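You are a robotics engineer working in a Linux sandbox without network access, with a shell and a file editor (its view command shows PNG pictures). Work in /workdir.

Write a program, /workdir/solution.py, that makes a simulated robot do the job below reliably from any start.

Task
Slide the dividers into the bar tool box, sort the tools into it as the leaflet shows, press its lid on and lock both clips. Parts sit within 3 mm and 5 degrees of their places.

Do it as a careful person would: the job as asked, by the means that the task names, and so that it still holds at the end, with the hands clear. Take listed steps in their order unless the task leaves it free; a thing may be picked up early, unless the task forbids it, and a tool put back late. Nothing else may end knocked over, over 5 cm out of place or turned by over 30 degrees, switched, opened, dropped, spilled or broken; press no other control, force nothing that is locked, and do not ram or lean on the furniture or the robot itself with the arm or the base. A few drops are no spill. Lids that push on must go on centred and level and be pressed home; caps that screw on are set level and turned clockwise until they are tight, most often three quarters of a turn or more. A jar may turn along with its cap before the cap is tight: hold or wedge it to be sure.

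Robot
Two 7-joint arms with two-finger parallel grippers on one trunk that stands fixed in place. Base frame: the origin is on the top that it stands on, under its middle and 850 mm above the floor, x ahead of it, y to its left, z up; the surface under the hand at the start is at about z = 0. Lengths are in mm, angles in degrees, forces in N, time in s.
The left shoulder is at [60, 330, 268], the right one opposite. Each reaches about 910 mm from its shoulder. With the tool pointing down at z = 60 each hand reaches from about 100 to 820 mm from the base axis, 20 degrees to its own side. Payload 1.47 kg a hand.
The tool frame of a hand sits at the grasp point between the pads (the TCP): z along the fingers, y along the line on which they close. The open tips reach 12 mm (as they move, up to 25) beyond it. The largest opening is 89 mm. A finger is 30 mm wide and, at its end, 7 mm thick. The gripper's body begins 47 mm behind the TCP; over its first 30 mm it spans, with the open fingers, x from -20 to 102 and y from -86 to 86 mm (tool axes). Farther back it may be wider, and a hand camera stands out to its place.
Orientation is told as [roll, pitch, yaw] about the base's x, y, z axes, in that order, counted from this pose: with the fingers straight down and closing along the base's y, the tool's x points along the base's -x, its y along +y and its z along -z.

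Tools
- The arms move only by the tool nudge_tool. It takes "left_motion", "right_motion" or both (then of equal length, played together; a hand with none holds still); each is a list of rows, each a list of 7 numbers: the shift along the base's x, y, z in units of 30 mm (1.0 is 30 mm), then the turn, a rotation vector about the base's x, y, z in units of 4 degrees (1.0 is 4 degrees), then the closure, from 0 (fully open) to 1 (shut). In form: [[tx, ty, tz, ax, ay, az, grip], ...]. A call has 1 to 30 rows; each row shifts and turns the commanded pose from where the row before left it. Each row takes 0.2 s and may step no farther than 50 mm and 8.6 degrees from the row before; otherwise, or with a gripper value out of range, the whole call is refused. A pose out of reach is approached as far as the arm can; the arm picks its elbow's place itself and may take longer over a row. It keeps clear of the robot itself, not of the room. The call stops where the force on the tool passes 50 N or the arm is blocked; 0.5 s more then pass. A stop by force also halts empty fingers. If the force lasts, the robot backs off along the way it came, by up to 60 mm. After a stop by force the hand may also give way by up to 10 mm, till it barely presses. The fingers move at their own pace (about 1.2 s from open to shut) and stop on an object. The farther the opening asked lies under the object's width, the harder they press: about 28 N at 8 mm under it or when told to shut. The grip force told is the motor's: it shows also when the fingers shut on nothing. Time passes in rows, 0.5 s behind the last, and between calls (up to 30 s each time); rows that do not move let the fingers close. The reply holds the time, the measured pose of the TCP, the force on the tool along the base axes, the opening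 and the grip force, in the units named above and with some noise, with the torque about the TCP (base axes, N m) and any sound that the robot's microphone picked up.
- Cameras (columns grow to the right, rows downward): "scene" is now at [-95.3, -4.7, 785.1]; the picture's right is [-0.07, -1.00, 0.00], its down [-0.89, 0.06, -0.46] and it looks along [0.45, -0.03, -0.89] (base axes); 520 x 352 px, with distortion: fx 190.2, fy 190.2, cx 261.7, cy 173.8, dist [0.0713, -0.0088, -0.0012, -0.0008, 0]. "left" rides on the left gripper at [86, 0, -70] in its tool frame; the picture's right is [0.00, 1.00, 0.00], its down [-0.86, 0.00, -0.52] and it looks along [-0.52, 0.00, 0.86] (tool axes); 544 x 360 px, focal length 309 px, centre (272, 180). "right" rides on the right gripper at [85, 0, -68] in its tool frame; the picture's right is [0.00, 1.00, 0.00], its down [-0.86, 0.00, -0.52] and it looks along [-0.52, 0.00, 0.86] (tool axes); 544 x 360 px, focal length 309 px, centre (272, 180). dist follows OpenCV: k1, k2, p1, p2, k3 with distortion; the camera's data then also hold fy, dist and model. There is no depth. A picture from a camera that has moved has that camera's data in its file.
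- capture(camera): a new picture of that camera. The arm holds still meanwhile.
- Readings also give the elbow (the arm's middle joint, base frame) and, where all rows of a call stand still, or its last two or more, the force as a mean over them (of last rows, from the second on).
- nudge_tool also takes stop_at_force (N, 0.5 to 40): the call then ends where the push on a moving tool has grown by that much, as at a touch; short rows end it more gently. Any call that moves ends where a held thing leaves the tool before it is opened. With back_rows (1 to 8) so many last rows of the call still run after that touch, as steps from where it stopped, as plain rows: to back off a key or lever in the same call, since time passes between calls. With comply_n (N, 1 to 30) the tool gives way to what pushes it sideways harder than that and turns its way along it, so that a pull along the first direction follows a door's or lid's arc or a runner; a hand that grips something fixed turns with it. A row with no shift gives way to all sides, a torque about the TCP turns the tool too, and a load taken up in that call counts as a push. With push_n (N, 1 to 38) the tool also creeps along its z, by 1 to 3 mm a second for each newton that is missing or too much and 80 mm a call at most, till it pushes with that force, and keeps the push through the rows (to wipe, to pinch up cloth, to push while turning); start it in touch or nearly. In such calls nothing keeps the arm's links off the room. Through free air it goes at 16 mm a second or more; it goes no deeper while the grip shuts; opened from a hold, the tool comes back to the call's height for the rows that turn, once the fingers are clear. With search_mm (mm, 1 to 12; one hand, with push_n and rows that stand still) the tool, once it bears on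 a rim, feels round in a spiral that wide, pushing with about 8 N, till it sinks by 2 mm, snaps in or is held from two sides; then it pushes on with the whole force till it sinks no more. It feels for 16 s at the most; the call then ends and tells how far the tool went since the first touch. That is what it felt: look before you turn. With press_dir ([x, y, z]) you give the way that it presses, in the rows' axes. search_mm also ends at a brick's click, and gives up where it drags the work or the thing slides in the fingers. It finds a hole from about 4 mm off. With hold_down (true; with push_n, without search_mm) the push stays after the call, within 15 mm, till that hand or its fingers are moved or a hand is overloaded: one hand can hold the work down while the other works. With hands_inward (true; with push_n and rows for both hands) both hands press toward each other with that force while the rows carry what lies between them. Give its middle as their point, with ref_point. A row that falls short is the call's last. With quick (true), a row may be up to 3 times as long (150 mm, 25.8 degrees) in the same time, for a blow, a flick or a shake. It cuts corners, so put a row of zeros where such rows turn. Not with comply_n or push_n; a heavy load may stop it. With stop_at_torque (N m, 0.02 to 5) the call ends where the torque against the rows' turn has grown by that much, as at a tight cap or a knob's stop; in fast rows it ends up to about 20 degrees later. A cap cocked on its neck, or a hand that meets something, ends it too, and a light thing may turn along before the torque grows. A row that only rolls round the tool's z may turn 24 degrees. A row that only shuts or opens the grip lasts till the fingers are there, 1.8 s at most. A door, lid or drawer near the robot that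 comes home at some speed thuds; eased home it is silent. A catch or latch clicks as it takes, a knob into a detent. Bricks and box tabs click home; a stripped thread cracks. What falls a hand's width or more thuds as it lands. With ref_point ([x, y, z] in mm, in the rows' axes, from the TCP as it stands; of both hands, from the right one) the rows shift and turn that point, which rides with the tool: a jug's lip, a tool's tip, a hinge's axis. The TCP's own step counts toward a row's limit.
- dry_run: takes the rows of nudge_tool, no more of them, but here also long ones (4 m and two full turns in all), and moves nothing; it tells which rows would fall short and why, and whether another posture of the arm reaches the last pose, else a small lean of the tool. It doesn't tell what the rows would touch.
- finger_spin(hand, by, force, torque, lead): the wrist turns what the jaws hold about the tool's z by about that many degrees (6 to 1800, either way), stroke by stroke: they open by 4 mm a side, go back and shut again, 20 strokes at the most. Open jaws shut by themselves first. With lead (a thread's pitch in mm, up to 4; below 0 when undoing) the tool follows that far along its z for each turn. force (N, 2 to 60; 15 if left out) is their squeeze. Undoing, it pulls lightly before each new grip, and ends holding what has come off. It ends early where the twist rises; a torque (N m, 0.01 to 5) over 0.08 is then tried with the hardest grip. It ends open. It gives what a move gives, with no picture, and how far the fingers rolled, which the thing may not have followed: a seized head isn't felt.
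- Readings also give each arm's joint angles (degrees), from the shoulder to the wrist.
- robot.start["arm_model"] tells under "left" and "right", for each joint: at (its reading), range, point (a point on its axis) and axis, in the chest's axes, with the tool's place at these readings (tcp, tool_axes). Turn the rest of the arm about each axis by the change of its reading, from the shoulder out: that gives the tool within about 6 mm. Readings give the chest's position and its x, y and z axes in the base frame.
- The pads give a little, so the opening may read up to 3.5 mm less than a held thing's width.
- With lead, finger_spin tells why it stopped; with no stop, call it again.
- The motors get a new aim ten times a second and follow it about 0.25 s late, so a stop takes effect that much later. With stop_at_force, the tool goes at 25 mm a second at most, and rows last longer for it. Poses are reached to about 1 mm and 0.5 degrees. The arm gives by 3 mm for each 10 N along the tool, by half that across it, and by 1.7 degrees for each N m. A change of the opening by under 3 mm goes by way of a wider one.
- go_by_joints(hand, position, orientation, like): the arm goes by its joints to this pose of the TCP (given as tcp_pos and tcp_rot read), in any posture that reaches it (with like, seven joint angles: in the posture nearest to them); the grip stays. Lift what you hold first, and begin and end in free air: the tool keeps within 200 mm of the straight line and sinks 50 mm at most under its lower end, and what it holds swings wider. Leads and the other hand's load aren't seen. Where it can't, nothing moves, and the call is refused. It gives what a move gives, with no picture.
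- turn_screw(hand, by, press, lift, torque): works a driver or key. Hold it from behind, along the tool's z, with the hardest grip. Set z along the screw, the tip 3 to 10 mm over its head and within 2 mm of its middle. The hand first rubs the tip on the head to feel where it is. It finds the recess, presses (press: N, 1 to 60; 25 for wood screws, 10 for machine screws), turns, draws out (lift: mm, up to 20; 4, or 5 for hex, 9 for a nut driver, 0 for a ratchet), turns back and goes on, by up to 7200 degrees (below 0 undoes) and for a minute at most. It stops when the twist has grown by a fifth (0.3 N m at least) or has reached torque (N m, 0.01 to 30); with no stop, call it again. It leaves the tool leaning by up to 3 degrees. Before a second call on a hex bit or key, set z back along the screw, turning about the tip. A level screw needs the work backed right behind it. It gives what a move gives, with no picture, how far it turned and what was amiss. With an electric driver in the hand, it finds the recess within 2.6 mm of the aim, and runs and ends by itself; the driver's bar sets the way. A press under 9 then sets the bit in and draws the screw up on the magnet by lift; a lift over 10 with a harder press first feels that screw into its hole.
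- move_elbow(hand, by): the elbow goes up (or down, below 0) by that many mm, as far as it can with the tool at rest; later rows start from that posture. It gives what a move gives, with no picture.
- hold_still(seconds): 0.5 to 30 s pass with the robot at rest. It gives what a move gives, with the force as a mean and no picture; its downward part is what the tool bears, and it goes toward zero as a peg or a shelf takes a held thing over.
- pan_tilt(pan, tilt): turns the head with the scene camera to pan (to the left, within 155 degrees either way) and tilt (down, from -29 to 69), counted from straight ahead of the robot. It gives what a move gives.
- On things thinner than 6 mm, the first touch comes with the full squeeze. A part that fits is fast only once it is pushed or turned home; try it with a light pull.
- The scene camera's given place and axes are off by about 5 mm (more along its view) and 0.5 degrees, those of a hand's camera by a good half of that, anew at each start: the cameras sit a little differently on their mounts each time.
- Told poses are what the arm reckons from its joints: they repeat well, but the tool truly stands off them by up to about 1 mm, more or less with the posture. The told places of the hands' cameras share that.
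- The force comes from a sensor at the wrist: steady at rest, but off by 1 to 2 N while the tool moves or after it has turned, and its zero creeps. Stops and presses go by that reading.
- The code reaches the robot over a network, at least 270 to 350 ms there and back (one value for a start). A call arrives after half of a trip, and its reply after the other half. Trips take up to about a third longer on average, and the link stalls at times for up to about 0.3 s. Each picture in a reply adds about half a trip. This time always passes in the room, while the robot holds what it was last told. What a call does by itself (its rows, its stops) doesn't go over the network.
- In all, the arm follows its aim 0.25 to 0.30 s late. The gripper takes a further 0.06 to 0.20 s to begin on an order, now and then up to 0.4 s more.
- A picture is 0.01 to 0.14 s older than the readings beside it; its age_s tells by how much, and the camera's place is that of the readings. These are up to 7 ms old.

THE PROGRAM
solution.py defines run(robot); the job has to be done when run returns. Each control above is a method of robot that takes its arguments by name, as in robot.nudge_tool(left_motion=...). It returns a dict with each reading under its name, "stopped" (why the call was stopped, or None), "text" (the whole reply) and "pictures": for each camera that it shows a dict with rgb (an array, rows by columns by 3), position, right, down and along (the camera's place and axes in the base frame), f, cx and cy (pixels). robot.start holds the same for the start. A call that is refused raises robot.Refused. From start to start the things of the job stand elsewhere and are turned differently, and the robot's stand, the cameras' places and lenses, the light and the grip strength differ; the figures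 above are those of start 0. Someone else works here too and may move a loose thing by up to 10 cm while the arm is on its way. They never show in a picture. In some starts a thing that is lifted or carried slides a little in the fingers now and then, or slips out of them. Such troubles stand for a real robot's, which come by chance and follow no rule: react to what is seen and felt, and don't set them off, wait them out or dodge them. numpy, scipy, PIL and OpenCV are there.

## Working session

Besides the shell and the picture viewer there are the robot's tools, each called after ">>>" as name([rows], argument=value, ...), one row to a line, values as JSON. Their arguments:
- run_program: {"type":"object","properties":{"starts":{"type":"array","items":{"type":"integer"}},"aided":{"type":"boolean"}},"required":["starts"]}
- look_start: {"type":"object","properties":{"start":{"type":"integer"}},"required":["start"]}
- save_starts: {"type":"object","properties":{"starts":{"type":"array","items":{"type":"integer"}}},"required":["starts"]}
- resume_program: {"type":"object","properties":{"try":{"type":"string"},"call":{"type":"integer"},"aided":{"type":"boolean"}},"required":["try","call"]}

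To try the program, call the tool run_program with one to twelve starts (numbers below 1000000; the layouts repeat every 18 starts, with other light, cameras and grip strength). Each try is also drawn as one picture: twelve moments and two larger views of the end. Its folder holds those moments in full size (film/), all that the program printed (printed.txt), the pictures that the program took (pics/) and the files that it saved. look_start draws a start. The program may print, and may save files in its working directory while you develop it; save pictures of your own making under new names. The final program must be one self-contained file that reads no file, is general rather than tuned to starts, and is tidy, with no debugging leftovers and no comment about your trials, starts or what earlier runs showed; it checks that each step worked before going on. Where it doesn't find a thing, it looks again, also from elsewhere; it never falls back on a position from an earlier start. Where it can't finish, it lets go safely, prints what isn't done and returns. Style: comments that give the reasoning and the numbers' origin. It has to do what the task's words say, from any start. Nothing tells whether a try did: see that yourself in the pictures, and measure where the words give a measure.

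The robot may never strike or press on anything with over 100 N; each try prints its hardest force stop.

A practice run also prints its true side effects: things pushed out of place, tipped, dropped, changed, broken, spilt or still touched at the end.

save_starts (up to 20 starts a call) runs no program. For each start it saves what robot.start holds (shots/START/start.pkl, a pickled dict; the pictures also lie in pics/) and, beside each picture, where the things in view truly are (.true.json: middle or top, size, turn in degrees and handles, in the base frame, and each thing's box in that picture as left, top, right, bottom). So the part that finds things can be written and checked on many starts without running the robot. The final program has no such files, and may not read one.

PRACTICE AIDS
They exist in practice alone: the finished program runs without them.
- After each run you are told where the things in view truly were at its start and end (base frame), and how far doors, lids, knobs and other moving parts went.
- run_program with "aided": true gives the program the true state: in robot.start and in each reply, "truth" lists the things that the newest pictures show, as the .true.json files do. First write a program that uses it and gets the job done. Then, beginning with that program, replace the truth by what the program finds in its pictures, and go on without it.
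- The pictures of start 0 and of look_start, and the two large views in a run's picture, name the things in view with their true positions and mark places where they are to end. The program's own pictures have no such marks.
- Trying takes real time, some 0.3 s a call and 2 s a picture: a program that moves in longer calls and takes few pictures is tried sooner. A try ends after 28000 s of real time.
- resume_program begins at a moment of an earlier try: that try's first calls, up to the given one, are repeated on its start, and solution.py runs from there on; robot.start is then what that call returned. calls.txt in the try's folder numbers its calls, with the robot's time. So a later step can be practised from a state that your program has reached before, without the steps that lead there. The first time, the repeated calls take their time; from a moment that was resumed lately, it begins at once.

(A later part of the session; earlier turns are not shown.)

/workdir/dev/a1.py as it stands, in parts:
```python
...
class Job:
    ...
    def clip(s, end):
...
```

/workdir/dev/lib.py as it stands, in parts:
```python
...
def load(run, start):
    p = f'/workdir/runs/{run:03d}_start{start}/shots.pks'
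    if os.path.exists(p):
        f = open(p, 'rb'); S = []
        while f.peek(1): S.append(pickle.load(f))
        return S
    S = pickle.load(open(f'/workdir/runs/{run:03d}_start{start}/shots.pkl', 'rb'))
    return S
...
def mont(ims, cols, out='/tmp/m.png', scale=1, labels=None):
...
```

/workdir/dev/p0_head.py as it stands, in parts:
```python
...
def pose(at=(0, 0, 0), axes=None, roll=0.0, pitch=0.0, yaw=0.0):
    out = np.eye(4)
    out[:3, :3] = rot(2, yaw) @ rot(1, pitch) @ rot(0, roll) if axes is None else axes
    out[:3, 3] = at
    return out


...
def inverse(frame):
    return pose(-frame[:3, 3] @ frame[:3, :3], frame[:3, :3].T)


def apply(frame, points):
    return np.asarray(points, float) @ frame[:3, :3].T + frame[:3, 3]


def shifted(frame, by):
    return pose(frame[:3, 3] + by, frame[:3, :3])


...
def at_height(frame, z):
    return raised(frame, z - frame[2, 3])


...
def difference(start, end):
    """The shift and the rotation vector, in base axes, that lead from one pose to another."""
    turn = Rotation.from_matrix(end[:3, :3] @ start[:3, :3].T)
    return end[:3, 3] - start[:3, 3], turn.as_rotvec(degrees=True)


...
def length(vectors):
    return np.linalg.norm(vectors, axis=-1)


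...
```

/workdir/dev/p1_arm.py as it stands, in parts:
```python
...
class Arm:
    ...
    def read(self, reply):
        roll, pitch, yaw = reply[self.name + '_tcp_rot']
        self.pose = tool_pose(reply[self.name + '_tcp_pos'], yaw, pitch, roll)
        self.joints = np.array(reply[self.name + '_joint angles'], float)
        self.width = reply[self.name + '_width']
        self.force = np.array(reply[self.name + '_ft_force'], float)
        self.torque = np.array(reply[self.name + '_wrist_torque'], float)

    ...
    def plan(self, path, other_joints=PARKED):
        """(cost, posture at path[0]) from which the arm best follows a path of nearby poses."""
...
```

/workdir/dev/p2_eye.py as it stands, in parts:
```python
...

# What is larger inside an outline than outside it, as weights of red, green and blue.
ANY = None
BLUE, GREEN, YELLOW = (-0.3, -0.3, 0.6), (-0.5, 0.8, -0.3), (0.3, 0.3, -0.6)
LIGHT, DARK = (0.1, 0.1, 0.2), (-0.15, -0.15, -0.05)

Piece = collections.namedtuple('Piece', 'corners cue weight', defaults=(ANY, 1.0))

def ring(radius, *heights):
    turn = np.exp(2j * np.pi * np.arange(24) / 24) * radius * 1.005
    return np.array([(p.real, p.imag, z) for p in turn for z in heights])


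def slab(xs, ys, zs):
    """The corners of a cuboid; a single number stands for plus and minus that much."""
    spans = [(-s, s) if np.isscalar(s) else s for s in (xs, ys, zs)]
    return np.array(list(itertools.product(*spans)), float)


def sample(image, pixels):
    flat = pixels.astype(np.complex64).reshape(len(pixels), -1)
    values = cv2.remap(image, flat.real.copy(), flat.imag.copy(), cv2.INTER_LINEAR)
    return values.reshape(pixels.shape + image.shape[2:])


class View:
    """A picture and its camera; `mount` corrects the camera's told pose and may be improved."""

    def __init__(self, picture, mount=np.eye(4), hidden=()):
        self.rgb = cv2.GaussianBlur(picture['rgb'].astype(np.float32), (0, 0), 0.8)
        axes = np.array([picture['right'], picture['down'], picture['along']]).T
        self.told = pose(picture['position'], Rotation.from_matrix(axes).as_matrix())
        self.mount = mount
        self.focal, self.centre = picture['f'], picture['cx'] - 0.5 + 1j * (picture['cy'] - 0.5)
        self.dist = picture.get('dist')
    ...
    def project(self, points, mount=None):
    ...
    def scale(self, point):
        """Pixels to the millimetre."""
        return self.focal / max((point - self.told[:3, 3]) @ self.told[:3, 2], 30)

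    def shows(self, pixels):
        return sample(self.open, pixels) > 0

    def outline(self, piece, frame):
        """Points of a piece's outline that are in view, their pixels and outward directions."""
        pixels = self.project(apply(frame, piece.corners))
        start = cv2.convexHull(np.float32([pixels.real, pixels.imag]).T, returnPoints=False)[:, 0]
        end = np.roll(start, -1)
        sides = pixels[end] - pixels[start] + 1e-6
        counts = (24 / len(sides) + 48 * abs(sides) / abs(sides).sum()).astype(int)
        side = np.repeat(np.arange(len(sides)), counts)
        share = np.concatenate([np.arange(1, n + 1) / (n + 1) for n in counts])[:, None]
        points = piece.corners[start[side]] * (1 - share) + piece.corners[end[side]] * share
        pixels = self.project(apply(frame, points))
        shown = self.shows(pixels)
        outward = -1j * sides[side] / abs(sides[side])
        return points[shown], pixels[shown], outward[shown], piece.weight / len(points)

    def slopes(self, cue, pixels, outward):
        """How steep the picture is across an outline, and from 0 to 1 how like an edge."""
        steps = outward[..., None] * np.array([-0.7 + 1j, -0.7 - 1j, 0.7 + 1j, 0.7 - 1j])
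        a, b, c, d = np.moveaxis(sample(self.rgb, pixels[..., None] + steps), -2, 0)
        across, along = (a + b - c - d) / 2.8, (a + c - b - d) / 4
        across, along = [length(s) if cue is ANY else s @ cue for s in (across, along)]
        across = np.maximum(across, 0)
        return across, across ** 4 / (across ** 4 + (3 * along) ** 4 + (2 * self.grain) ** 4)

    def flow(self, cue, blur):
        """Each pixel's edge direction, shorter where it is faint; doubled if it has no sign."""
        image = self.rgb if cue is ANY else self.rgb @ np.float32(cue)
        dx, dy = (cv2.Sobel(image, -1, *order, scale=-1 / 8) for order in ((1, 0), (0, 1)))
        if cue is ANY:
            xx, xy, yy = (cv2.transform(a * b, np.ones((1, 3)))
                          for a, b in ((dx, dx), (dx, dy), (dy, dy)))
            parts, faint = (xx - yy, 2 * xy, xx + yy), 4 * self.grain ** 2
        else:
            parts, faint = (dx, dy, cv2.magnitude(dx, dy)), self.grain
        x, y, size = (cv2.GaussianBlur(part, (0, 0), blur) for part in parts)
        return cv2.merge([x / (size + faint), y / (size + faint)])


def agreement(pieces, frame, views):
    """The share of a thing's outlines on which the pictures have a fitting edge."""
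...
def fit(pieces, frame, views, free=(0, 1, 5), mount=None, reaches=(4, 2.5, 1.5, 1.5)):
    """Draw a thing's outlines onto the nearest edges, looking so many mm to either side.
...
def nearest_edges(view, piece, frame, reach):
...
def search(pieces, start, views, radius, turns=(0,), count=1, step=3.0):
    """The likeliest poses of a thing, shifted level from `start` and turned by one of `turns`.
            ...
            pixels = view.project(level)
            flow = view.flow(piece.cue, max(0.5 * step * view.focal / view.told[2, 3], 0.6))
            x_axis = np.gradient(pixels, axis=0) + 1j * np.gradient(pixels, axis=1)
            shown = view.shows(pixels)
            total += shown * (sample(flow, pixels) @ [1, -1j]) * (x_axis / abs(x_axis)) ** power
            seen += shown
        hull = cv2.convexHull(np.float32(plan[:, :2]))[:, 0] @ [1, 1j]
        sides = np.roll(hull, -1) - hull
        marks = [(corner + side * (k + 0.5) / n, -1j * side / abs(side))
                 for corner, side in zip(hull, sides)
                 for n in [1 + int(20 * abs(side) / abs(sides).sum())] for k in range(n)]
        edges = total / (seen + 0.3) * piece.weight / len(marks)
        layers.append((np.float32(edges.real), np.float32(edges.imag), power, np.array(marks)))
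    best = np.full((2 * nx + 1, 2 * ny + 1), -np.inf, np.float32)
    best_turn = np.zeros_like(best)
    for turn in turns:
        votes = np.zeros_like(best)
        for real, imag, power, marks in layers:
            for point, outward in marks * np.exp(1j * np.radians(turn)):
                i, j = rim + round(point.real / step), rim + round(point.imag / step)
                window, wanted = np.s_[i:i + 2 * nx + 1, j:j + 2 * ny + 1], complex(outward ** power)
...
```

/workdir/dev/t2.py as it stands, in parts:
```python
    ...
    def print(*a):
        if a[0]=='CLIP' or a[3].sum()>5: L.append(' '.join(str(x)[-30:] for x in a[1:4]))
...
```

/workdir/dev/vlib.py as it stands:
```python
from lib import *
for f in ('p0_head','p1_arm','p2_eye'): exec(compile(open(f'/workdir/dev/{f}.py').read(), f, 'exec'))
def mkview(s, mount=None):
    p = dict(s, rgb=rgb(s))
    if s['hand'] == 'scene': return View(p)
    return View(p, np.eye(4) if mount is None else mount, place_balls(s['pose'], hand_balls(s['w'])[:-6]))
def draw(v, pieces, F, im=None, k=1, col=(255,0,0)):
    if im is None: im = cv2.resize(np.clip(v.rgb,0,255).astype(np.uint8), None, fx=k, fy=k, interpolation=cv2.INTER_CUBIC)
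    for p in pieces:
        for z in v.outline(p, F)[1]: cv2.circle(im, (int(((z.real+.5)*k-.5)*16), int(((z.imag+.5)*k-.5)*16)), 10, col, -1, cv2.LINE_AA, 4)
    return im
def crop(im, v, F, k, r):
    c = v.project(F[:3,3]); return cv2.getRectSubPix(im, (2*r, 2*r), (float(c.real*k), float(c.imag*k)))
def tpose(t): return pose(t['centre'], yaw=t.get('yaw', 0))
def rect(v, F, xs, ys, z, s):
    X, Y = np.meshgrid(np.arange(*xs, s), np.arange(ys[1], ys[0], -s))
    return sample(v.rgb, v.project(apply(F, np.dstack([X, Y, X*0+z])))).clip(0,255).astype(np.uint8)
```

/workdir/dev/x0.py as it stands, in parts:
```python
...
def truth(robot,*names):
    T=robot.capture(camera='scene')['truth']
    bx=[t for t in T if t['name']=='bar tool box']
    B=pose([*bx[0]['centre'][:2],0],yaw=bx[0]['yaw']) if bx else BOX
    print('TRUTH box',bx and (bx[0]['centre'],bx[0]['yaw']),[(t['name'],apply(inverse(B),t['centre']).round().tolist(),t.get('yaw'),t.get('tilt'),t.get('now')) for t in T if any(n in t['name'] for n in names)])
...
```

```bash
cd /workdir/dev; grep -E "TROUBLE" ../runs/0{18,19,20}_start*/log.txt | cut -c9-150; grep -c REFUSED ../runs/0{18,19,20}_start*/log.txt | grep -v ":0"
python - <<'EOF'
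s=open('p2_eye.py').read()
s=s.replace("Piece = collections.namedtuple('Piece', 'corners cue weight', defaults=(ANY, 1.0))",
"""# `where` picks the points of the outline that count, if not all of them do.
Piece = collections.namedtuple('Piece', 'corners cue weight where', defaults=(ANY, 1.0, None))""")
s=s.replace("""        pixels = self.project(apply(frame, points))
        shown = self.shows(pixels)
""","""        pixels = self.project(apply(frame, points))
        shown = self.shows(pixels) & (piece.where(points) if piece.where else True)
""")
open('p2_eye.py','w').write(s)
EOF
cat >> vlib.py <<'EOF'
RUNS = {st: 18 if st < 20 else 19 if st < 28 else 20 for st in range(18, 36)}
def truths(st):
    T = []
    for t in pickle.load(open(f'/workdir/runs/{RUNS[st]:03d}_start{st}/truth.pkl', 'rb')):
        if not any(u['name'] == t['name'] and length(np.subtract(u['centre'], t['centre'])) < 9 for u in T): T.append(t)
    return T
def tget(T, name): return [tpose(t) for t in T if t['name'] == name]
EOF
cat > v1.py <<'EOF'
from vlib import *
clips=[Piece(slab((e*142,e*153),44,(53,)),BLUE,1,lambda p:abs(p[:,0])>147) for e in(1,-1)]
acc={}
for st in RUNS:
    S=load(RUNS[st],st); F0=at_height(tget(truths(st),'bar tool box')[0],0)
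    for s in S:
        if s['tag']!='cal' or s['along'][2]>-.99: continue
        v=mkview(s); u=int(round(apply(inverse(F0),v.told[:3,3])[0]/90))
        F=fit(clips,F0,[v],reaches=(7,4,3,3)); acc.setdefault(u,[]).append(np.where(v.shows(v.project(apply(F,np.dstack([*np.meshgrid(np.arange(-160,160,.5),np.arange(110,-110,-.5)),np.full((440,640),86)]))))[...,None],rect(v,F,(-160,160),(-110,110),86,.5),np.nan).astype(np.float16))
M={u:np.nanmean(np.array(a,np.float32),0) for u,a in acc.items()}
ims=[]
for u in (0,1):
    m=M[u].mean(2); g=np.hypot(*np.gradient(m)); im=np.clip(np.nan_to_num(g)*60,0,255); ims.append(np.nan_to_num((M[u]-60)*2).clip(0,255)); ims.append(im)
    for nm,prof,x in (('u',m[325:345].mean(0),np.arange(-160,160,.5)),('v',m[:,200:220].mean(1),np.arange(110,-110,-.5)),('clipu',(M[u]@BLUE)[200:240].mean(0),np.arange(-160,160,.5)),('clipv',(M[u]@BLUE)[:,582+20*u:586+20*u].mean(1),np.arange(110,-110,-.5))):
        d=np.gradient(prof); a=abs(d); i=np.where((a[1:-1]>a[:-2])&(a[1:-1]>a[2:])&(a[1:-1]>.7))[0]+1
        print(u,nm,[(round(float(x[k]+(x[1]-x[0])*.5*(a[k+1]-a[k-1])/(2*a[k]-a[k+1]-a[k-1])),1),round(float(d[k]),1)) for k in i])
mont(ims[:3:2],2)
EOF
python v1.py 2>&1 | grep -v Warn
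```

```text
../runs/019_start20/log.txt:6
../runs/020_start32/log.txt:12
../runs/020_start34/log.txt:6
  M={u:np.nanmean(np.array(a,np.float32),0) for u,a in acc.items()}
0 u [(-138.4, -0.8), (-135.5, 1.1), (-129.2, 1.1), (-122.2, 3.3), (-119.1, -5.5), (-89.1, 3.2), (-32.5, -0.9), (35.3, 0.8), (83.5, -0.9), (85.7, 0.9), (89.6, -2.8), (112.6, -0.8), (116.2, -2.0), (119.2, 3.1), (123.0, -3.8), (126.0, -2.0), (129.2, -1.1), (130.4, -1.2), (133.2, 0.9), (136.4, -1.5), (138.9, 1.5), (142.1, -1.8)]
0 v [(94.5, 5.1), (90.2, -4.3), (67.5, 1.3), (-67.1, -3.5), (-87.9, -1.1), (-90.4, 5.2), (-93.5, 2.1), (-108.0, -0.7)]
0 clipu [(-134.1, 6.5), (-124.0, -2.6), (-119.2, -0.8), (-114.8, -1.2), (115.1, 0.9), (124.2, 2.5), (134.2, -5.3)]
0 clipv [(38.1, 6.2), (-38.1, -6.1)]
1 u [(-157.8, -0.9), (-143.0, -0.8), (-124.0, 1.0), (-122.2, 1.3), (-116.6, -2.0), (-75.1, 2.3), (58.9, 0.7), (115.5, -2.2), (121.7, 2.1), (124.3, 2.8), (127.9, -1.6), (149.3, -1.8), (153.3, -1.7)]
1 v [(43.4, 3.0), (40.9, 2.7), (38.9, 2.5), (36.5, -1.2), (31.9, -0.7), (-71.6, -2.9), (-91.3, 5.1), (-94.8, 1.4)]
1 clipu [(-129.4, 5.8), (-122.0, -2.4), (-114.4, 1.3), (-108.9, -2.1), (121.9, 0.9), (128.0, 2.7), (147.3, -3.5)]
1 clipv [(39.0, 3.9), (-39.0, -3.3)]
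```

View /tmp/m.png

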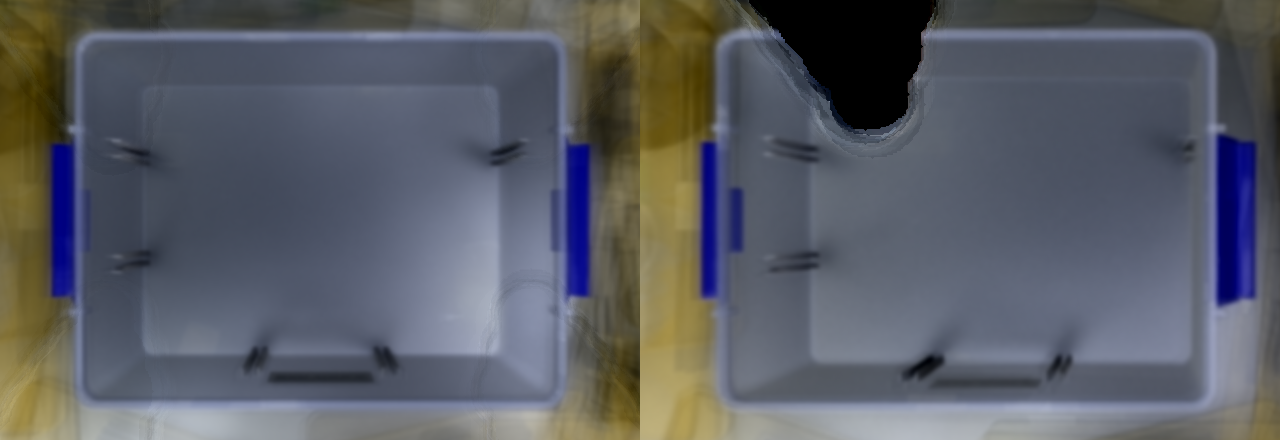

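```bash
cd /workdir/dev; python - <<'EOF'
s=open('p2_eye.py').read()
s=s.replace('''def slab(xs, ys, zs):
    """The corners of a cuboid; a single number stands for plus and minus that much."""
    spans = [(-s, s) if np.isscalar(s) else s for s in (xs, ys, zs)]
    return np.array(list(itertools.product(*spans)), float)
''','''def slab(xs, ys, zs, bevel=0.0):
    """The corners of a cuboid; a single number stands for plus and minus that much."""
    spans = [(-s, s) if np.isscalar(s) else s for s in (xs, ys, zs)]
    corners = np.array(list(itertools.product(*spans)), float)
    inward = bevel * np.sign(np.round(corners.mean(0) - corners, 6))
    return np.unique(np.vstack([corners + inward * (1 - axis) for axis in np.eye(3)]), axis=0)
''')
open('p2_eye.py','w').write(s)
EOF
cat > models.py <<'EOF'
def prism(half): return np.array([(x, 6.7*np.cos(a) + 3.3*np.cos(a+d), 6.7*np.sin(a) + 3.3*np.sin(a+d)) for x in (-half, half) for a in np.arange(6)*np.pi/3 for d in (-.4,.4)])
M = {
'bar tool box': [Piece(slab((e*142,e*153.5),43.5,(53,)),BLUE,1,lambda p:abs(p[:,0])>147) for e in(1,-1)]+[Piece(slab(119.3,90.3,(86,),5),DARK), Piece(slab(123,94,(86,),6),LIGHT), Piece(slab(120.6,90.8,(4,),3),ANY,.5)],
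'small measuring cup': [Piece(ring(26.4,23.5),LIGHT,.5),Piece(ring(24.3,23.5),DARK,.5),Piece(ring(26.2,23.5)),Piece(np.vstack([ring(25,22),ring(17,-24)]),ANY,1,lambda p:p[:,2]<18)],
'sticker roll': [Piece(ring(29,20)),Piece(ring(19.5,20),DARK,2),Piece(ring(29,-20,20))],
'spare charger': [Piece(slab(19.5,11.5,(12,),2),LIGHT,.5),Piece(slab(20,12,(-29,13),2),ANY,1.5)],
'cased whisk': [Piece(ring(27,52)),Piece(ring(27,-52,52)),Piece(np.vstack([ring(22,46),ring(10,-5)]),DARK,1)],
'white': [Piece(prism(100),LIGHT),Piece(prism(12),GREEN)],
'black': [Piece(prism(100),DARK,2),Piece(prism(12),LIGHT,1,lambda p:abs(p[:,0])>11.9)],
'tool box lid': [Piece(slab(48,7,(10,18),1),BLUE,1),Piece(slab(119,89,(-10,),4),YELLOW),Piece(slab(127,97,(-18,-8),4))],
'long divider': [Piece(slab(119,1.5,27.5),BLUE)],
'cross divider': [Piece(slab(64,1.5,27.5),BLUE)],
'short divider': [Piece(slab(38.5,1.5,27.5),BLUE)],
'tray': [Piece(slab(140,155,(10,),8),YELLOW)],
}
GUIDES=[Piece(apply(pose([u,v,0],yaw=y),slab((-4,0),3.5,(4,48)))) for u,v,y in((120,41.5,0),(-120,41.5,180),(-120,-25,180),(-40.5,-90,-90),(40.5,-90,-90))]+[Piece(slab(30,(-92,),(41,57)),ANY,2)]
EOF
cat > v2.py <<'EOF'
from vlib import *
exec(open('models.py').read()); CAL={}
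for st in RUNS:
    S=load(RUNS[st],st); F0=at_height(tget(truths(st),'bar tool box')[0],0); o=[]
    for h in('left','right'):
        m=np.eye(4); V=[mkview(s,m) for s in S if s['tag']=='cal' and s['hand']==h]; t0=time.time()
        F=fit(M['bar tool box'][:2],F0,V,mount=m,reaches=(8,4)); F=fit(M['bar tool box'],F,V,mount=m); CAL[st,h]=m
        o.append(F); d=difference(np.eye(4),m)
        print(st if h=='left' else '',h[0],d[0].round(1),d[1].round(1),'%.2f'%agreement(M['bar tool box'],F,V),'g %.2f/%.2f'%(agreement(GUIDES,F,V),agreement(GUIDES,F@pose(yaw=180),V)),end='')
    d=difference(*o); e=difference(F0,o[0]); print(' LR',np.r_[d[0][:2],d[1][2]].round(1),'T',e[0][:2].round(1))
print(time.time()-t0); pickle.dump(CAL,open('cal18.pkl','wb'))
EOF
python v2.py | tr -s ' '
```

```text
18 l [ 4. -1. 3.2] [ 0.2 -0.4 -0.1] 0.74 g 0.71/0.08 r [-0.4 -0.7 -0.1] [ 0.1 -0.2 0. ] 0.73 g 0.70/0.12 LR [-2.4 -0. 0. ] T [1. 1.1]
19 l [-1.6 3.4 5.7] [-0.3 -0.4 0. ] 0.78 g 0.72/0.04 r [1.8 1.5 0.5] [ 0. -0.2 -0. ] 0.73 g 0.71/0.07 LR [-0.8 1.9 0.2] T [ 0.7 -0.8]
20 l [ 1.7 -0.8 -0.5] [-0. 0. 0.4] 0.79 g 0.67/0.07 r [ 0.1 0.9 -8.3] [ 0.5 -0.4 -0.3] 0.61 g 0.69/0.11 LR [ 1.6 -1.5 0.4] T [-0.4 0.3]
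21 l [-2.8 -0.9 -0.3] [-0.2 -0.2 0. ] 0.65 g 0.61/0.13 r [ 0.8 -0.5 2.8] [ 0.1 -0.1 0. ] 0.66 g 0.52/0.10 LR [1.8 2.8 0.1] T [ 0.1 -1.2]
22 l [2.4 0.2 4. ] [ 0. -0.1 0.2] 0.70 g 0.60/0.08 r [-1.4 -3.8 -0.9] [0.2 0.2 0.2] 0.71 g 0.61/0.09 LR [-0.9 -1.8 0.1] T [ 0.3 -0.3]
23 l [ 2.6 -0.9 2.5] [ 0.1 -0.3 0.3] 0.73 g 0.66/0.09 r [ 0.9 -1.4 4.6] [ 0.2 -0.1 0.2] 0.68 g 0.68/0.11 LR [-1.3 -2.2 0.4] T [0.5 0.4]
24 l [ 1.3 -1.9 -2.3] [ 0.4 -0.1 -0.1] 0.71 g 0.65/0.06 r [2.4 0.2 0.5] [-0.1 -0.1 -0.1] 0.71 g 0.71/0.06 LR [-2.2 1.1 -0.2] T [ 0.7 -0.3]
25 l [ 1.2 0.6 -1.5] [-0. -0.5 0.1] 0.69 g 0.58/0.12 r [ 4.7 -1.8 3.1] [ 0. -0. 0.3] 0.76 g 0.62/0.14 LR [-0.1 -2.2 -0.1] T [0.1 0.9]
26 l [-0.4 0.1 -2.9] [ 0.1 0. -0.1] 0.74 g 0.59/0.09 r [0.7 1.3 0.4] [-0.2 -0.1 0. ] 0.72 g 0.61/0.11 LR [ 2. -1.3 -0.1] T [-0.1 -0.7]
27 l [-2.1 -1.9 -5.1] [0.2 0.2 0. ] 0.61 g 0.68/0.06 r [-1.2 0.7 -0.2] [-0.1 -0.2 0.1] 0.72 g 0.71/0.06 LR [ 1.4 2.5 -0.2] T [-0.3 -1. ]
28 l [ 1.2 -2.7 -4.5] [-0. -0.1 -0. ] 0.62 g 0.57/0.11 r [1.3 2.7 3.4] [0.3 0.1 0.1] 0.77 g 0.54/0.13 LR [-0.3 -1.1 -0.1] T [-0.8 0.1]
29 l [-0.3 -0.6 -1.8] [-0. -0.1 -0. ] 0.63 g 0.56/0.08 r [-1.3 -1.9 0.8] [ 0. -0.2 0.1] 0.64 g 0.61/0.08 LR [-1.5 1.1 0.2] T [0.8 0.7]
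30 l [-0.6 0.3 -2.5] [ 0. -0.4 0.3] 0.80 g 0.66/0.06 r [-0.9 -0.3 -0.4] [-0.2 -0.1 0.4] 0.75 g 0.70/0.08 LR [-0.6 -1.2 0.2] T [0.1 0.7]
31 l [ 1.4 -3. 1.4] [ 0. -0.2 0.1] 0.74 g 0.66/0.08 r [ 1.1 -1.3 2.2] [ 0.1 -0. 0.3] 0.69 g 0.64/0.07 LR [ 0.6 0.1 -0.1] T [1.3 0.1]
32 l [ 3.2 -2.8 -1.7] [ 0.1 -0. -0.2] 0.67 g 0.61/0.20 r [-0.5 1.9 -0.1] [-0.1 -0.2 0.1] 0.65 g 0.62/0.20 LR [-0.6 1.7 0.1] T [ 1.4 -0.7]
33 l [ 0. -1.6 -5.2] [ 0.1 -0.2 0.1] 0.71 g 0.67/0.06 r [ 3.1 -1.5 1.4] [ 0.1 -0.1 0.3] 0.66 g 0.65/0.08 LR [ 0.5 -2.5 -0.1] T [-0. 1.4]
34 l [0.9 0.5 3. ] [0.1 0.1 0. ] 0.74 g 0.71/0.09 r [ 1.7 0.6 -0.5] [-0. -0.1 0.3] 0.54 g 0.66/0.07 LR [-2.7 0.9 0.2] T [ 1.6 -0.1]
35 l [ 2.3 -2.3 -2.2] [ 0.3 -0.2 0.2] 0.79 g 0.66/0.08 r [1.6 0.6 5.6] [-0. -0.1 0. ] 0.75 g 0.69/0.10 LR [2.5 0.6 0.3] T [-0.4 -0.4]
0.049596309661865234
```

```bash
cd /workdir/dev
cat > v3.py <<'EOF'
from vlib import *
exec(open('models.py').read()); CAL=pickle.load(open('cal18.pkl','rb')); R={}; O={}
for st in RUNS:
    S=load(RUNS[st],st); T=truths(st)
    V=[(s,mkview(s,CAL[st,s['hand']])) for s in S if s['tag'].startswith('close')]
    for t in T:
        F0=tpose(t); n=t['name']
        if 'divider' in n: F0[2,3]=33.6
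        if 'whisk' in n: F0[2,3]-=.5
        near=sorted(V,key=lambda sv:abs(sv[1].project(F0[:3,3])-sv[1].centre)); v=near[0][1]; h=near[0][0]['hand']
        if n=='straw bundle': n=max(('white','black'),key=lambda n:agreement(M[n],fit(M[n],F0,[v]),[v]))
        if 'tray' in n: n='tray'; F0[2,3]=0; F0=F0@pose(yaw=0)
        if n not in M: continue
        free=(0,1) if n[:2] in('sm','st','ca') else (0,1,5)
        F=fit(M[n],F0,[v],free); W=[w for s,w in near[1:4] if s['hand']==h]; G=fit(M[n],F,[v]+W,free); Z=fit(M[n],F,[v]+W,free+(2,))
        d=difference(F0,F); R.setdefault(n,[]).append([*d[0][:2],d[1][2],length(G[:3,3]-F[:3,3]),Z[2,3]-F[2,3],agreement(M[n],F,[v]),agreement(M[n],G,W)])
        for i,p in enumerate(M[n]):
          for j,w in enumerate([v]+W):
            e=nearest_edges(w,p,G,4)
            if e:
                off=((e[1]-w.project(apply(G,e[0])))/e[2]).real/w.scale(G[:3,3]); ok=e[3]>.5*w.outline(p,G)[3]; end=abs(e[0][:,0])>abs(p.corners[:,0]).max()-.01
                O.setdefault((n,i),[[],[],[]])[2 if j else 0]+=list(off[ok&~end]); O[n,i][1]+=list(off[ok&end])
for n,r in R.items():
    r=np.array(r); print(n,len(r),'rms',np.sqrt((r[:,:4]**2).mean(0)),'max',abs(r[:,:4]).max(0).round(1),'dz %.1f+-%.1f'%(r[:,4].mean(),r[:,4].std()),'agree',np.percentile(r[:,5],[0,10,50]),np.percentile(r[:,6],[10,50]))
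    print('    off',[[round(float(np.median(o)),1) if o else None for o in O[n,i]] for i in range(len(M[n]))])
EOF
python v3.py
```

```text
bar tool box 18 rms [1.28 1.33 1.21 0.9 ] max [3.  2.4 3.6 2.1] dz 0.5+-1.1 agree [0.02 0.02 0.06] [0.   0.02]
    off [[-0.2, 0.0, -0.1], [0.1, None, 0.1], [-0.4, -0.8, None], [-0.9, 0.4, None], [0.1, -0.4, -0.0]]
long divider 18 rms [0.78 0.69 0.26 0.4 ] max [1.9 1.6 0.7 0.8] dz 0.6+-0.5 agree [0.92 0.93 0.95] [0.84 0.9 ]
    off [[0.2, -0.1, -0.0]]
cross divider 36 rms [0.78 0.7  0.26 0.43] max [2.  1.6 0.7 1.1] dz 1.1+-0.8 agree [0.86 0.87 0.89] [0.81 0.86]
    off [[0.2, 0.1, 0.0]]
short divider 18 rms [0.66 0.78 0.26 0.31] max [1.7 1.3 0.7 0.7] dz 0.4+-0.7 agree [0.93 0.94 0.95] [0.69 0.79]
    off [[0.2, -0.2, -0.1]]
sticker roll 18 rms [0.9  0.81 0.   0.48] max [2.  1.8 0.  1. ] dz 1.2+-0.6 agree [0.98 0.98 0.99] [0.11 0.96]
    off [[0.1, None, -0.0], [1.0, None, 0.7], [0.1, 0.1, 0.0]]
spare charger 18 rms [0.82 1.   0.34 0.41] max [2.2 2.  0.6 1.6] dz -0.4+-1.5 agree [0.81 0.93 0.97] [0.  0.8]
    off [[0.3, 0.1, -0.1], [-0.2, -0.2, -0.5]]
cased whisk 18 rms [0.67 0.78 0.   0.33] max [1.7 1.7 0.  0.8] dz 1.3+-0.7 agree [0.55 0.59 0.64] [0.41 0.61]
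    off [[0.3, None, 0.1], [0.3, -0.3, 0.0], [1.6, None, 1.6]]
black 18 rms [0.93 1.25 0.36 0.88] max [1.8 2.7 0.6 2.8] dz 1.0+-1.7 agree [0.34 0.42 0.61] [0.39 0.53]
    off [[-0.2, -0.3, -0.4], [None, 2.3, None]]
white 18 rms [0.77 1.15 0.34 0.77] max [1.6 1.9 0.6 1.8] dz 0.2+-1.0 agree [0.56 0.68 0.74] [0.67 0.74]
    off [[-0.1, -0.5, -0.3], [-0.3, 0.9, -0.5]]
small measuring cup 54 rms [0.96 0.76 0.   0.86] max [2.5 1.6 0.  2.2] dz 2.9+-1.4 agree [0.84 0.85 0.89] [0.   0.83]
    off [[0.5, None, 0.3], [0.7, None, 0.5], [0.2, None, -0.0], [None, None, -0.4]]
tool box lid 18 rms [0.77 1.   0.57 0.65] max [1.2 1.8 0.9 1.6] dz 2.7+-1.2 agree [0.82 0.83 0.89] [0.77 0.8 ]
    off [[-0.4, -0.6, 0.2], [1.0, 0.9, -0.0], [1.2, 0.2, -0.2]]
tray 36 rms [0.94 1.03 0.32 0.66] max [2.3 2.4 0.8 2.9] dz -0.5+-0.4 agree [0.66 0.78 0.96] [0.83 0.94]
    off [[-0.2, -0.1, -0.2]]
```

```bash
cd /workdir/dev; sed -i 's/ring(26.4,23.5)/ring(26.8,24)/; s/ring(24.3,23.5)/ring(24.8,24)/; s/ring(26.2,23.5)/ring(26.3,24)/; s/ring(19.5,20)/ring(20.2,20)/; s/prism(12)/prism(13.5)/g; s/>11.9/>13.4/; s/slab(119,89,(-10,),4)/slab(119,89,(-8,),4)/; s/(-18,-8),4/(-18,-5),2/; s/ring(22,46),ring(10,-5)/ring(23.5,46),ring(11,-5)/' models.py
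cat > v4.py <<'EOF'
from vlib import *
exec(open('models.py').read()); CAL=pickle.load(open('cal18.pkl','rb')); R={}
Z={'bar tool box':0,'small measuring cup':27,'sticker roll':23,'spare charger':32,'cased whisk':55.5,'white':13,'black':13,'tool box lid':24,'long divider':33.6,'cross divider':33.6,'short divider':33.6,'tray':0}
names=[n for n in M if len(sys.argv)<2 or any(a in n for a in sys.argv[1:])]
for st in RUNS:
    S=load(RUNS[st],st); T=truths(st)
    V=[mkview(s,CAL[st,s['hand']]) for s in S if s['tag']=='survey']; V0=[mkview(s) for s in S if s['tag']=='survey']
    for n in names:
        t0=time.time(); rnd=n[:2] in('sm','st','ca'); W=V0 if 'bar' in n else V
        P=[np.array(t['centre'][:2]) for t in T if t['name']==n or (n=='tray' and n in t['name']) or (n in('white','black') and 'straw' in t['name'])]
        k=1 if n in('white','black') else len(P)
        size=max(length(p.corners[:,:2]).max() for p in M[n])
        C=search(M[n],pose([300,0,Z[n]]),W,(360,660),(0,) if rnd else np.arange(0,180,min(15,300/size)),k+4); t1=time.time()
        out=[]
        for i,F in enumerate(C):
            U=sorted([v for v in W if v.shows(v.project(F[None,:3,3]))[0]],key=lambda v:abs(v.project(F[:3,3])-v.centre))[:3]
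            F=fit(M[n],F,U,(0,1) if rnd else (0,1,5),reaches=(4,2.5)); out.append((agreement(M[n],F,U),min(length(F[:2,3]-p) for p in P),i,F[:2,3]))
        good=[o for o in out if o[1]<7][:k]; bad=[o for o in out if o[1]>12]
        R.setdefault(n,[]).append([min(o[0] for o in good) if len(good)==k else 0,max([o[0] for o in bad]+[0]),max([o[2] for o in good]+[0])-k+1,t1-t0,time.time()-t1])
        if R[n][-1][0]<R[n][-1][1]+.05: print(st,n,[(round(o[0],2),int(o[1])) for o in out])
for n,r in R.items():
    r=np.array(r); print(n,'true',np.percentile(r[:,0],[0,15,50]),'false',np.percentile(r[:,1],[50,85,100]),'rank',r[:,2].max(),'time',r[:,3:].mean(0))
EOF
time python v4.py 2>&1 | sed 's/np.float..//g' | tail -40
```

```text
18 cross divider [((0.35), 766), ((0.8), 830), ((0.79), 834), ((0.89), 0), ((0.77), 839), ((0.84), 1)]
18 short divider [((0.22), 724), ((0.48), 750), ((0.74), 788), ((0.78), 791), ((0.74), 795)]
19 cross divider [((0.9), 1), ((0.77), 42), ((0.73), 48), ((0.65), 9), ((0.66), 64), ((0.69), 74)]
19 short divider [((0.77), 792), ((0.72), 797), ((0.76), 168), ((0.58), 418), ((0.71), 626)]
20 short divider [((0.39), 226), ((0.63), 100), ((0.35), 763), ((0.75), 61), ((0.6), 799)]
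21 bar tool box [((0.43), 2), ((0.36), 318), ((0.24), 329), ((0.24), 343), ((0.43), 313)]
21 cross divider [((0.36), 734), ((0.36), 701), ((0.36), 719), ((0.79), 44), ((0.87), 1), ((0.32), 753)]
22 short divider [((0.7), 200), ((0.41), 768), ((0.71), 61), ((0.76), 193), ((0.28), 803)]
23 long divider [((0.28), 839), ((0.69), 45), ((0.26), 818), ((0.27), 768), ((0.22), 865)]
23 cross divider [((0.37), 775), ((0.39), 742), ((0.86), 2), ((0.74), 43), ((0.24), 813), ((0.77), 45)]
24 cross divider [((0.8), 828), ((0.77), 831), ((0.84), 44), ((0.88), 0), ((0.66), 63), ((0.74), 70)]
24 short divider [((0.76), 787), ((0.75), 789), ((0.82), 620), ((0.75), 61), ((0.73), 50)]
25 cross divider [((0.66), 65), ((0.8), 45), ((0.87), 1), ((0.71), 72), ((0.82), 1), ((0.78), 47)]
25 short divider [((0.59), 443), ((0.81), 198), ((0.63), 107), ((0.71), 82), ((0.68), 61)]
27 cross divider [((0.86), 0), ((0.85), 0), ((0.79), 812), ((0.79), 77), ((0.86), 45), ((0.85), 45)]
27 short divider [((0.72), 59), ((0.85), 192), ((0.78), 130), ((0.76), 39), ((0.68), 169)]
28 cross divider [((0.35), 727), ((0.83), 1), ((0.65), 71), ((0.65), 59), ((0.77), 45), ((0.36), 751)]
29 black [((0.38), 5), ((0.09), 29), ((0.16), 159), ((0.19), 115), ((0.33), 214)]
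29 cross divider [((0.82), 4), ((0.74), 43), ((0.74), 71), ((0.85), 2), ((0.81), 843), ((0.66), 845)]
29 short divider [((0.57), 491), ((0.28), 203), ((0.23), 773), ((0.66), 111), ((0.27), 786)]
31 cross divider [((0.76), 45), ((0.79), 0), ((0.63), 56), ((0.66), 66), ((0.43), 40), ((0.34), 55)]
31 short divider [((0.47), 750), ((0.78), 191), ((0.88), 198), ((0.61), 151), ((0.41), 24)]
32 cross divider [((0.74), 804), ((0.5), 741), ((0.86), 808), ((0.64), 620), ((0.86), 0), ((0.74), 82)]
32 short divider [((0.32), 691), ((0.8), 777), ((0.78), 764), ((0.27), 383), ((0.78), 600)]
33 cross divider [((0.78), 44), ((0.75), 879), ((0.75), 44), ((0.92), 1), ((0.72), 874), ((0.64), 64)]
33 short divider [((0.76), 834), ((0.72), 842), ((0.66), 81), ((0.85), 663), ((0.82), 199)]
35 cross divider [((0.39), 741), ((0.4), 729), ((0.4), 760), ((0.89), 1), ((0.8), 44), ((0.71), 66)]
bar tool box true [0.42 0.45 0.5 ] false [0.26 0.3  0.43] rank 0.0 time [1.56 0.06]
small measuring cup true [0.77 0.78 0.83] false [0.58 0.63 0.65] rank 1.0 time [0.36 0.09]
sticker roll true [0.85 0.9  0.95] false [0.54 0.57 0.62] rank 0.0 time [0.28 0.05]
spare charger true [0.68 0.72 0.84] false [0.49 0.51 0.53] rank 0.0 time [0.23 0.04]
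cased whisk true [0.64 0.67 0.77] false [0.34 0.4  0.44] rank 0.0 time [0.28 0.04]
white true [0.62 0.71 0.77] false [0.25 0.28 0.34] rank 0.0 time [0.42 0.04]
black true [0.38 0.5  0.61] false [0.4  0.46 0.47] rank 0.0 time [0.42 0.03]
tool box lid true [0.9  0.93 0.95] false [0.54 0.55 0.56] rank 0.0 time [0.97 0.04]
long divider true [0.   0.86 0.89] false [0.73 0.81 0.82] rank 3.0 time [0.25 0.02]
cross divider true [0.   0.   0.41] false [0.79 0.83 0.86] rank 4.0 time [0.17 0.02]
short divider true [0. 0. 0.] false [0.77 0.83 0.88] rank 2.0 time [0.14 0.02]
tray true [0.77 0.82 0.89] false [0.56 0.6  0.63] rank 0.0 time [0.4  0.02]
real	1m51.471s
user	1m54.585s
sys	0m3.119s
```

```bash
cd /workdir/dev; python - <<'EOF'
s=open('p2_eye.py').read()
a=s.index('# What is larger inside'); b=s.index('# `where` picks')
s=s[:a]+'''# A cue tells what there is more of inside an outline than outside it: weights of red, green and
# blue, and an offset.  Grey stays below zero for the three colours under any camera's cast.
ANY = None
BLUE, GREEN, YELLOW = (-0.55, -0.55, 0.9, 0), (-0.7, 1.0, -0.45, 0), (0.35, 0.35, -0.9, 0)
LIGHT, DARK, WARM = (0.2, 0.2, 0.5, 0), (-0.45, -0.45, -0.1, 255), (0.4, 0.4, -0.8, 255)

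'''+s[b:]
s=s.replace('''class View:
''','''def tone(rgb, cue):
    return rgb if cue is ANY else np.maximum(rgb @ np.float32(cue[:3]) + cue[3], 0)


class View:
''')
s=s.replace('''        a, b, c, d = np.moveaxis(sample(self.rgb, pixels[..., None] + steps), -2, 0)
''','''        a, b, c, d = tone(np.moveaxis(sample(self.rgb, pixels[..., None] + steps), -2, 0), cue)
''').replace('''        across, along = [length(s) if cue is ANY else s @ cue for s in (across, along)]
''','''        if cue is ANY:
            across, along = length(across), length(along)
''').replace("        image = self.rgb if cue is ANY else self.rgb @ np.float32(cue)\n","        image = tone(self.rgb, cue)\n")
s=s.replace('''        marks = [(corner + side * (k + 0.5) / n, -1j * side / abs(side))
                 for corner, side in zip(hull, sides)
                 for n in [1 + int(20 * abs(side) / abs(sides).sum())] for k in range(n)]
''','''        marks = np.array([(corner + side * (k + 0.5) / n, -1j * side / abs(side))
                          for corner, side in zip(hull, sides)
                          for n in [1 + int(20 * abs(side) / abs(sides).sum())] for k in range(n)])
        if piece.where:
            points = [(p.real, p.imag, plan[:, 2].max()) for p in marks[:, 0]]
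            marks = marks[piece.where(points @ start[:3, :3])]
''').replace("piece.weight / len(marks)","piece.weight / max(len(marks), 1)").replace("power, np.array(marks)))","power, marks))")
open('p2_eye.py','w').write(s)
s=open('models.py').read()
s=s.replace("Piece(prism(13.5),LIGHT,1,lambda p:abs(p[:,0])>13.4)","Piece(prism(14),LIGHT,1,lambda p:abs(p[:,0])>13.9)").replace("prism(13.5),GREEN","prism(13.2),GREEN").replace("(-8,),4),YELLOW","(-8,),4),WARM")
for h in (119,64,38.5): s=s.replace(f"[Piece(slab({h},1.5,27.5),BLUE)]",f"[Piece(slab({h},1.5,27.5),BLUE,2),Piece(slab({h},1.5,27.5),BLUE,1,lambda p:abs(p[:,0])>{h}-.01)]")
open('models.py','w').write(s)
s=open('p2_eye.py').read()
s=s.replace('''        pixels = self.project(apply(frame, points))
        shown = self.shows(pixels) & (piece.where(points) if piece.where else True)
        outward = -1j * sides[side] / abs(sides[side])
        return points[shown], pixels[shown], outward[shown], piece.weight / len(points)''','''        pixels, outward = self.project(apply(frame, points)), -1j * sides[side] / abs(sides[side])
        counted = piece.where(points) if piece.where else np.ones(len(points), bool)
        shown = self.shows(pixels) & counted
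        return points[shown], pixels[shown], outward[shown], piece.weight / max(counted.sum(), 8)''')
open('p2_eye.py','w').write(s)
EOF
sed -i "s/,k+4); t1/,k+(10 if 'div' in n else 4)); t1/; s/reaches=(4,2.5))/reaches=(5,3,2))/" v4.py; python v4.py div black white bar lid tray 2>&1 | sed 's/np.float..//g' | cut -c1-150| tail -22
```

```text
30 long divider [((0.57), 2), ((0.14), 175), ((0.07), 181), ((0.54), 43), ((0.09), 672), ((0.08), 674), ((0.1), 531), ((0.29), 784), ((0.18), 786), ((
30 cross divider [((0.59), 1), ((0.25), 763), ((0.39), 749), ((0.56), 3), ((0.38), 745), ((0.6), 45), ((0.25), 237), ((0.37), 256), ((0.24), 746), ((0
30 short divider [((0.28), 519), ((0.33), 233), ((0.47), 710), ((0.59), 3), ((0.59), 60), ((0.49), 199), ((0.22), 515), ((0.61), 191), ((0.52), 40), (
31 cross divider [((0.47), 2), ((0.47), 45), ((0.29), 257), ((0.32), 40), ((0.32), 62), ((0.5), 45), ((0.19), 248), ((0.21), 544), ((0.65), 1), ((0.49
31 short divider [((0.31), 513), ((0.55), 180), ((0.28), 233), ((0.59), 1), ((0.03), 12), ((0.54), 40), ((0.03), 54), ((0.46), 81), ((0.2), 19), ((0.0
32 long divider [((0.42), 135), ((0.63), 2), ((0.45), 43), ((0.2), 139), ((0.23), 364), ((0.45), 42), ((0.24), 518), ((0.15), 580), ((0.65), 730), ((0
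32 cross divider [((0.28), 377), ((0.53), 737), ((0.6), 2), ((0.22), 420), ((0.52), 3), ((0.51), 43), ((0.74), 801), ((0.63), 66), ((0.76), 805), ((0.
32 short divider [((0.31), 391), ((0.33), 397), ((0.51), 3), ((0.72), 188), ((0.5), 61), ((0.61), 81), ((0.39), 198), ((0.49), 40), ((0.43), 153), ((0
33 long divider [((0.41), 2), ((0.48), 42), ((0.27), 199), ((0.21), 191), ((0.16), 195), ((0.44), 138), ((0.1), 44), ((0.18), 29), ((0.31), 19), ((0.3
33 cross divider [((0.39), 46), ((0.42), 3), ((0.39), 47), ((0.32), 4), ((0.3), 65), ((0.27), 40), ((0.27), 260), ((0.31), 61), ((0.38), 69), ((0.29),
33 short divider [((0.44), 232), ((0.39), 189), ((0.38), 194), ((0.26), 516), ((0.36), 2), ((0.35), 82), ((0.44), 40), ((0.41), 58), ((0.14), 61), ((0
34 long divider [((0.45), 0), ((0.42), 135), ((0.47), 44), ((0.07), 451), ((0.51), 42), ((0.41), 70), ((0.17), 352), ((0.22), 506), ((0.31), 139), ((0
34 short divider [((0.27), 367), ((0.48), 61), ((0.37), 0), ((0.48), 192), ((0.22), 404), ((0.5), 199), ((0.46), 40), ((0.5), 48), ((0.11), 131), ((0.
35 cross divider [((0.51), 2), ((0.25), 762), ((0.38), 743), ((0.42), 45), ((0.13), 823), ((0.25), 723), ((0.49), 46), ((0.49), 3), ((0.43), 537), ((0
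bar tool box true [0.43 0.53 0.61] false [0.28 0.35 0.52] rank 0.0 time [1.43 0.09]
white true [0.66 0.71 0.76] false [0.27 0.28 0.29] rank 0.0 time [0.43 0.05]
black true [0.   0.57 0.64] false [0.4  0.46 0.55] rank 0.0 time [0.39 0.04]
tool box lid true [0.87 0.9  0.94] false [0.54 0.55 0.56] rank 0.0 time [1.   0.06]
long divider true [0.34 0.43 0.53] false [0.49 0.65 0.69] rank 5.0 time [0.38 0.08]
cross divider true [0.32 0.35 0.51] false [0.53 0.63 0.76] rank 9.0 time [0.27 0.09]
short divider true [0.33 0.36 0.44] false [0.57 0.63 0.72] rank 9.0 time [0.24 0.09]
tray true [0.67 0.71 0.79] false [0.52 0.57 0.59] rank 0.0 time [0.41 0.03]
```

```bash
cd /workdir/dev; python - <<'EOF'
s=open('p2_eye.py').read()
a=s.index('# A cue tells'); b=s.index('# `where` picks')
s=s[:a]+'''# A cue tells what there is more of inside an outline than outside it: weights of red, green, blue.
ANY = None
BLUE, GREEN, YELLOW = (-0.3, -0.3, 0.6), (-0.5, 0.8, -0.3), (0.3, 0.3, -0.6)
LIGHT, DARK = (0.2, 0.2, 0.4), (-0.35, -0.35, -0.1)

'''+s[b:]
a=s.index('def tone'); b=s.index('class View')
s=s[:a]+s[b:]
s=s.replace('tone(np.moveaxis(sample(self.rgb, pixels[..., None] + steps), -2, 0), cue)','np.moveaxis(sample(self.rgb, pixels[..., None] + steps), -2, 0)').replace('''        if cue is ANY:
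            across, along = length(across), length(along)
''','''        across, along = [length(s) if cue is ANY else s @ cue for s in (across, along)]
''').replace("tone(self.rgb, cue)","self.rgb if cue is ANY else self.rgb @ np.float32(cue)")
open('p2_eye.py','w').write(s)
s=open('models.py').read()
for h in (119,64,38.5): s=s.replace(f"[Piece(slab({h},1.5,27.5),BLUE,2),Piece(slab({h},1.5,27.5),BLUE,1,lambda p:abs(p[:,0])>{h}-.01)]",f"[Piece(slab({h},1.5,27.5),BLUE)]")
s+="M['rack']=[Piece(slab(h,1.5,27.5)+[x,y,0],BLUE) for h,x,y in((119,0,0),(64,75,-40),(64,-75,-40),(38.5,-95,-80))]\n"
open('models.py','w').write(s)
s=open('v4.py').read()
s=s.replace("'tray':0}","'tray':0,'rack':33.6}").replace("if t['name']==n or","if t['name']==n.replace('rack','long divider') or").replace("np.arange(0,180,","np.arange(0,360 if n=='rack' else 180,")
open('v4.py','w').write(s)
EOF
python v4.py rack black 2>&1 | sed 's/np.float..//g' | cut -c1-150| tail -8
cat > v5.py <<'EOF'
from vlib import *
def disc(r,z): return Piece(ring(r,z))
LEAF=[Piece(apply(pose(pitch=27),slab((0,),210,148.5)))]
ims=[]
for st in (18,21,28):
    S=load(RUNS[st],st); T=truths(st); v=mkview(S[0])
    if st==18: print([(t['name'],t['centre'],t['size']) for t in T if 'pitcher' in t['name'] or 'leaf' in t['name']], set(t['name'] for t in T))
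    F=tget(T,'tool box leaflet')[0]@pose(yaw=90); im=draw(v,LEAF,F,k=2)
    P=at_height(tget(T,'water pitcher lid')[0],0); draw(v,[disc(85,300)],P,im,2); draw(v,[disc(70,270)],shifted(P,[144,-130,0]),im,2)
    ims.append(im[:330,130:660])
mont(ims,3)
EOF
python v5.py
```

```text
Traceback (most recent call last):
  File "/workdir/dev/v4.py", line 2, in <module>
    exec(open('models.py').read()); CAL=pickle.load(open('cal18.pkl','rb')); R={}
    ~~~~^^^^^^^^^^^^^^^^^^^^^^^^^^
  File "<string>", line 10, in <module>
NameError: name 'WARM' is not defined
[('water pitcher lid', [616.0, 488.0, 288.0], [195.0, 195.0, 43.0]), ('sachet pitcher lid', [760.0, 358.0, 258.0], [185.0, 185.0, 43.0]), ('water pitcher', [599.0, 494.0, 150.0], [184.0, 220.0, 299.0])] {'water pitcher lid', 'cased whisk', 'left tool tray', 'spare charger', 'small measuring cup', 'straw bundle', 'long divider', 'cross divider', 'sachet pitcher lid', 'right lid clip', 'right tool tray', 'sticker roll', 'tool box lid', 'short divider', 'water pitcher', 'left lid clip', 'bar tool box'}Traceback (most recent call last):
  File "/workdir/dev/v5.py", line 8, in <module>
    F=tget(T,'tool box leaflet')[0]@pose(yaw=90); im=draw(v,LEAF,F,k=2)
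      ~~~~~~~~~~~~~~~~~~~~~~~~~~^^^
IndexError: list index out of range
```

View /tmp/m.png

```text
The path /tmp/m.png does not exist. Please provide a valid path.
```

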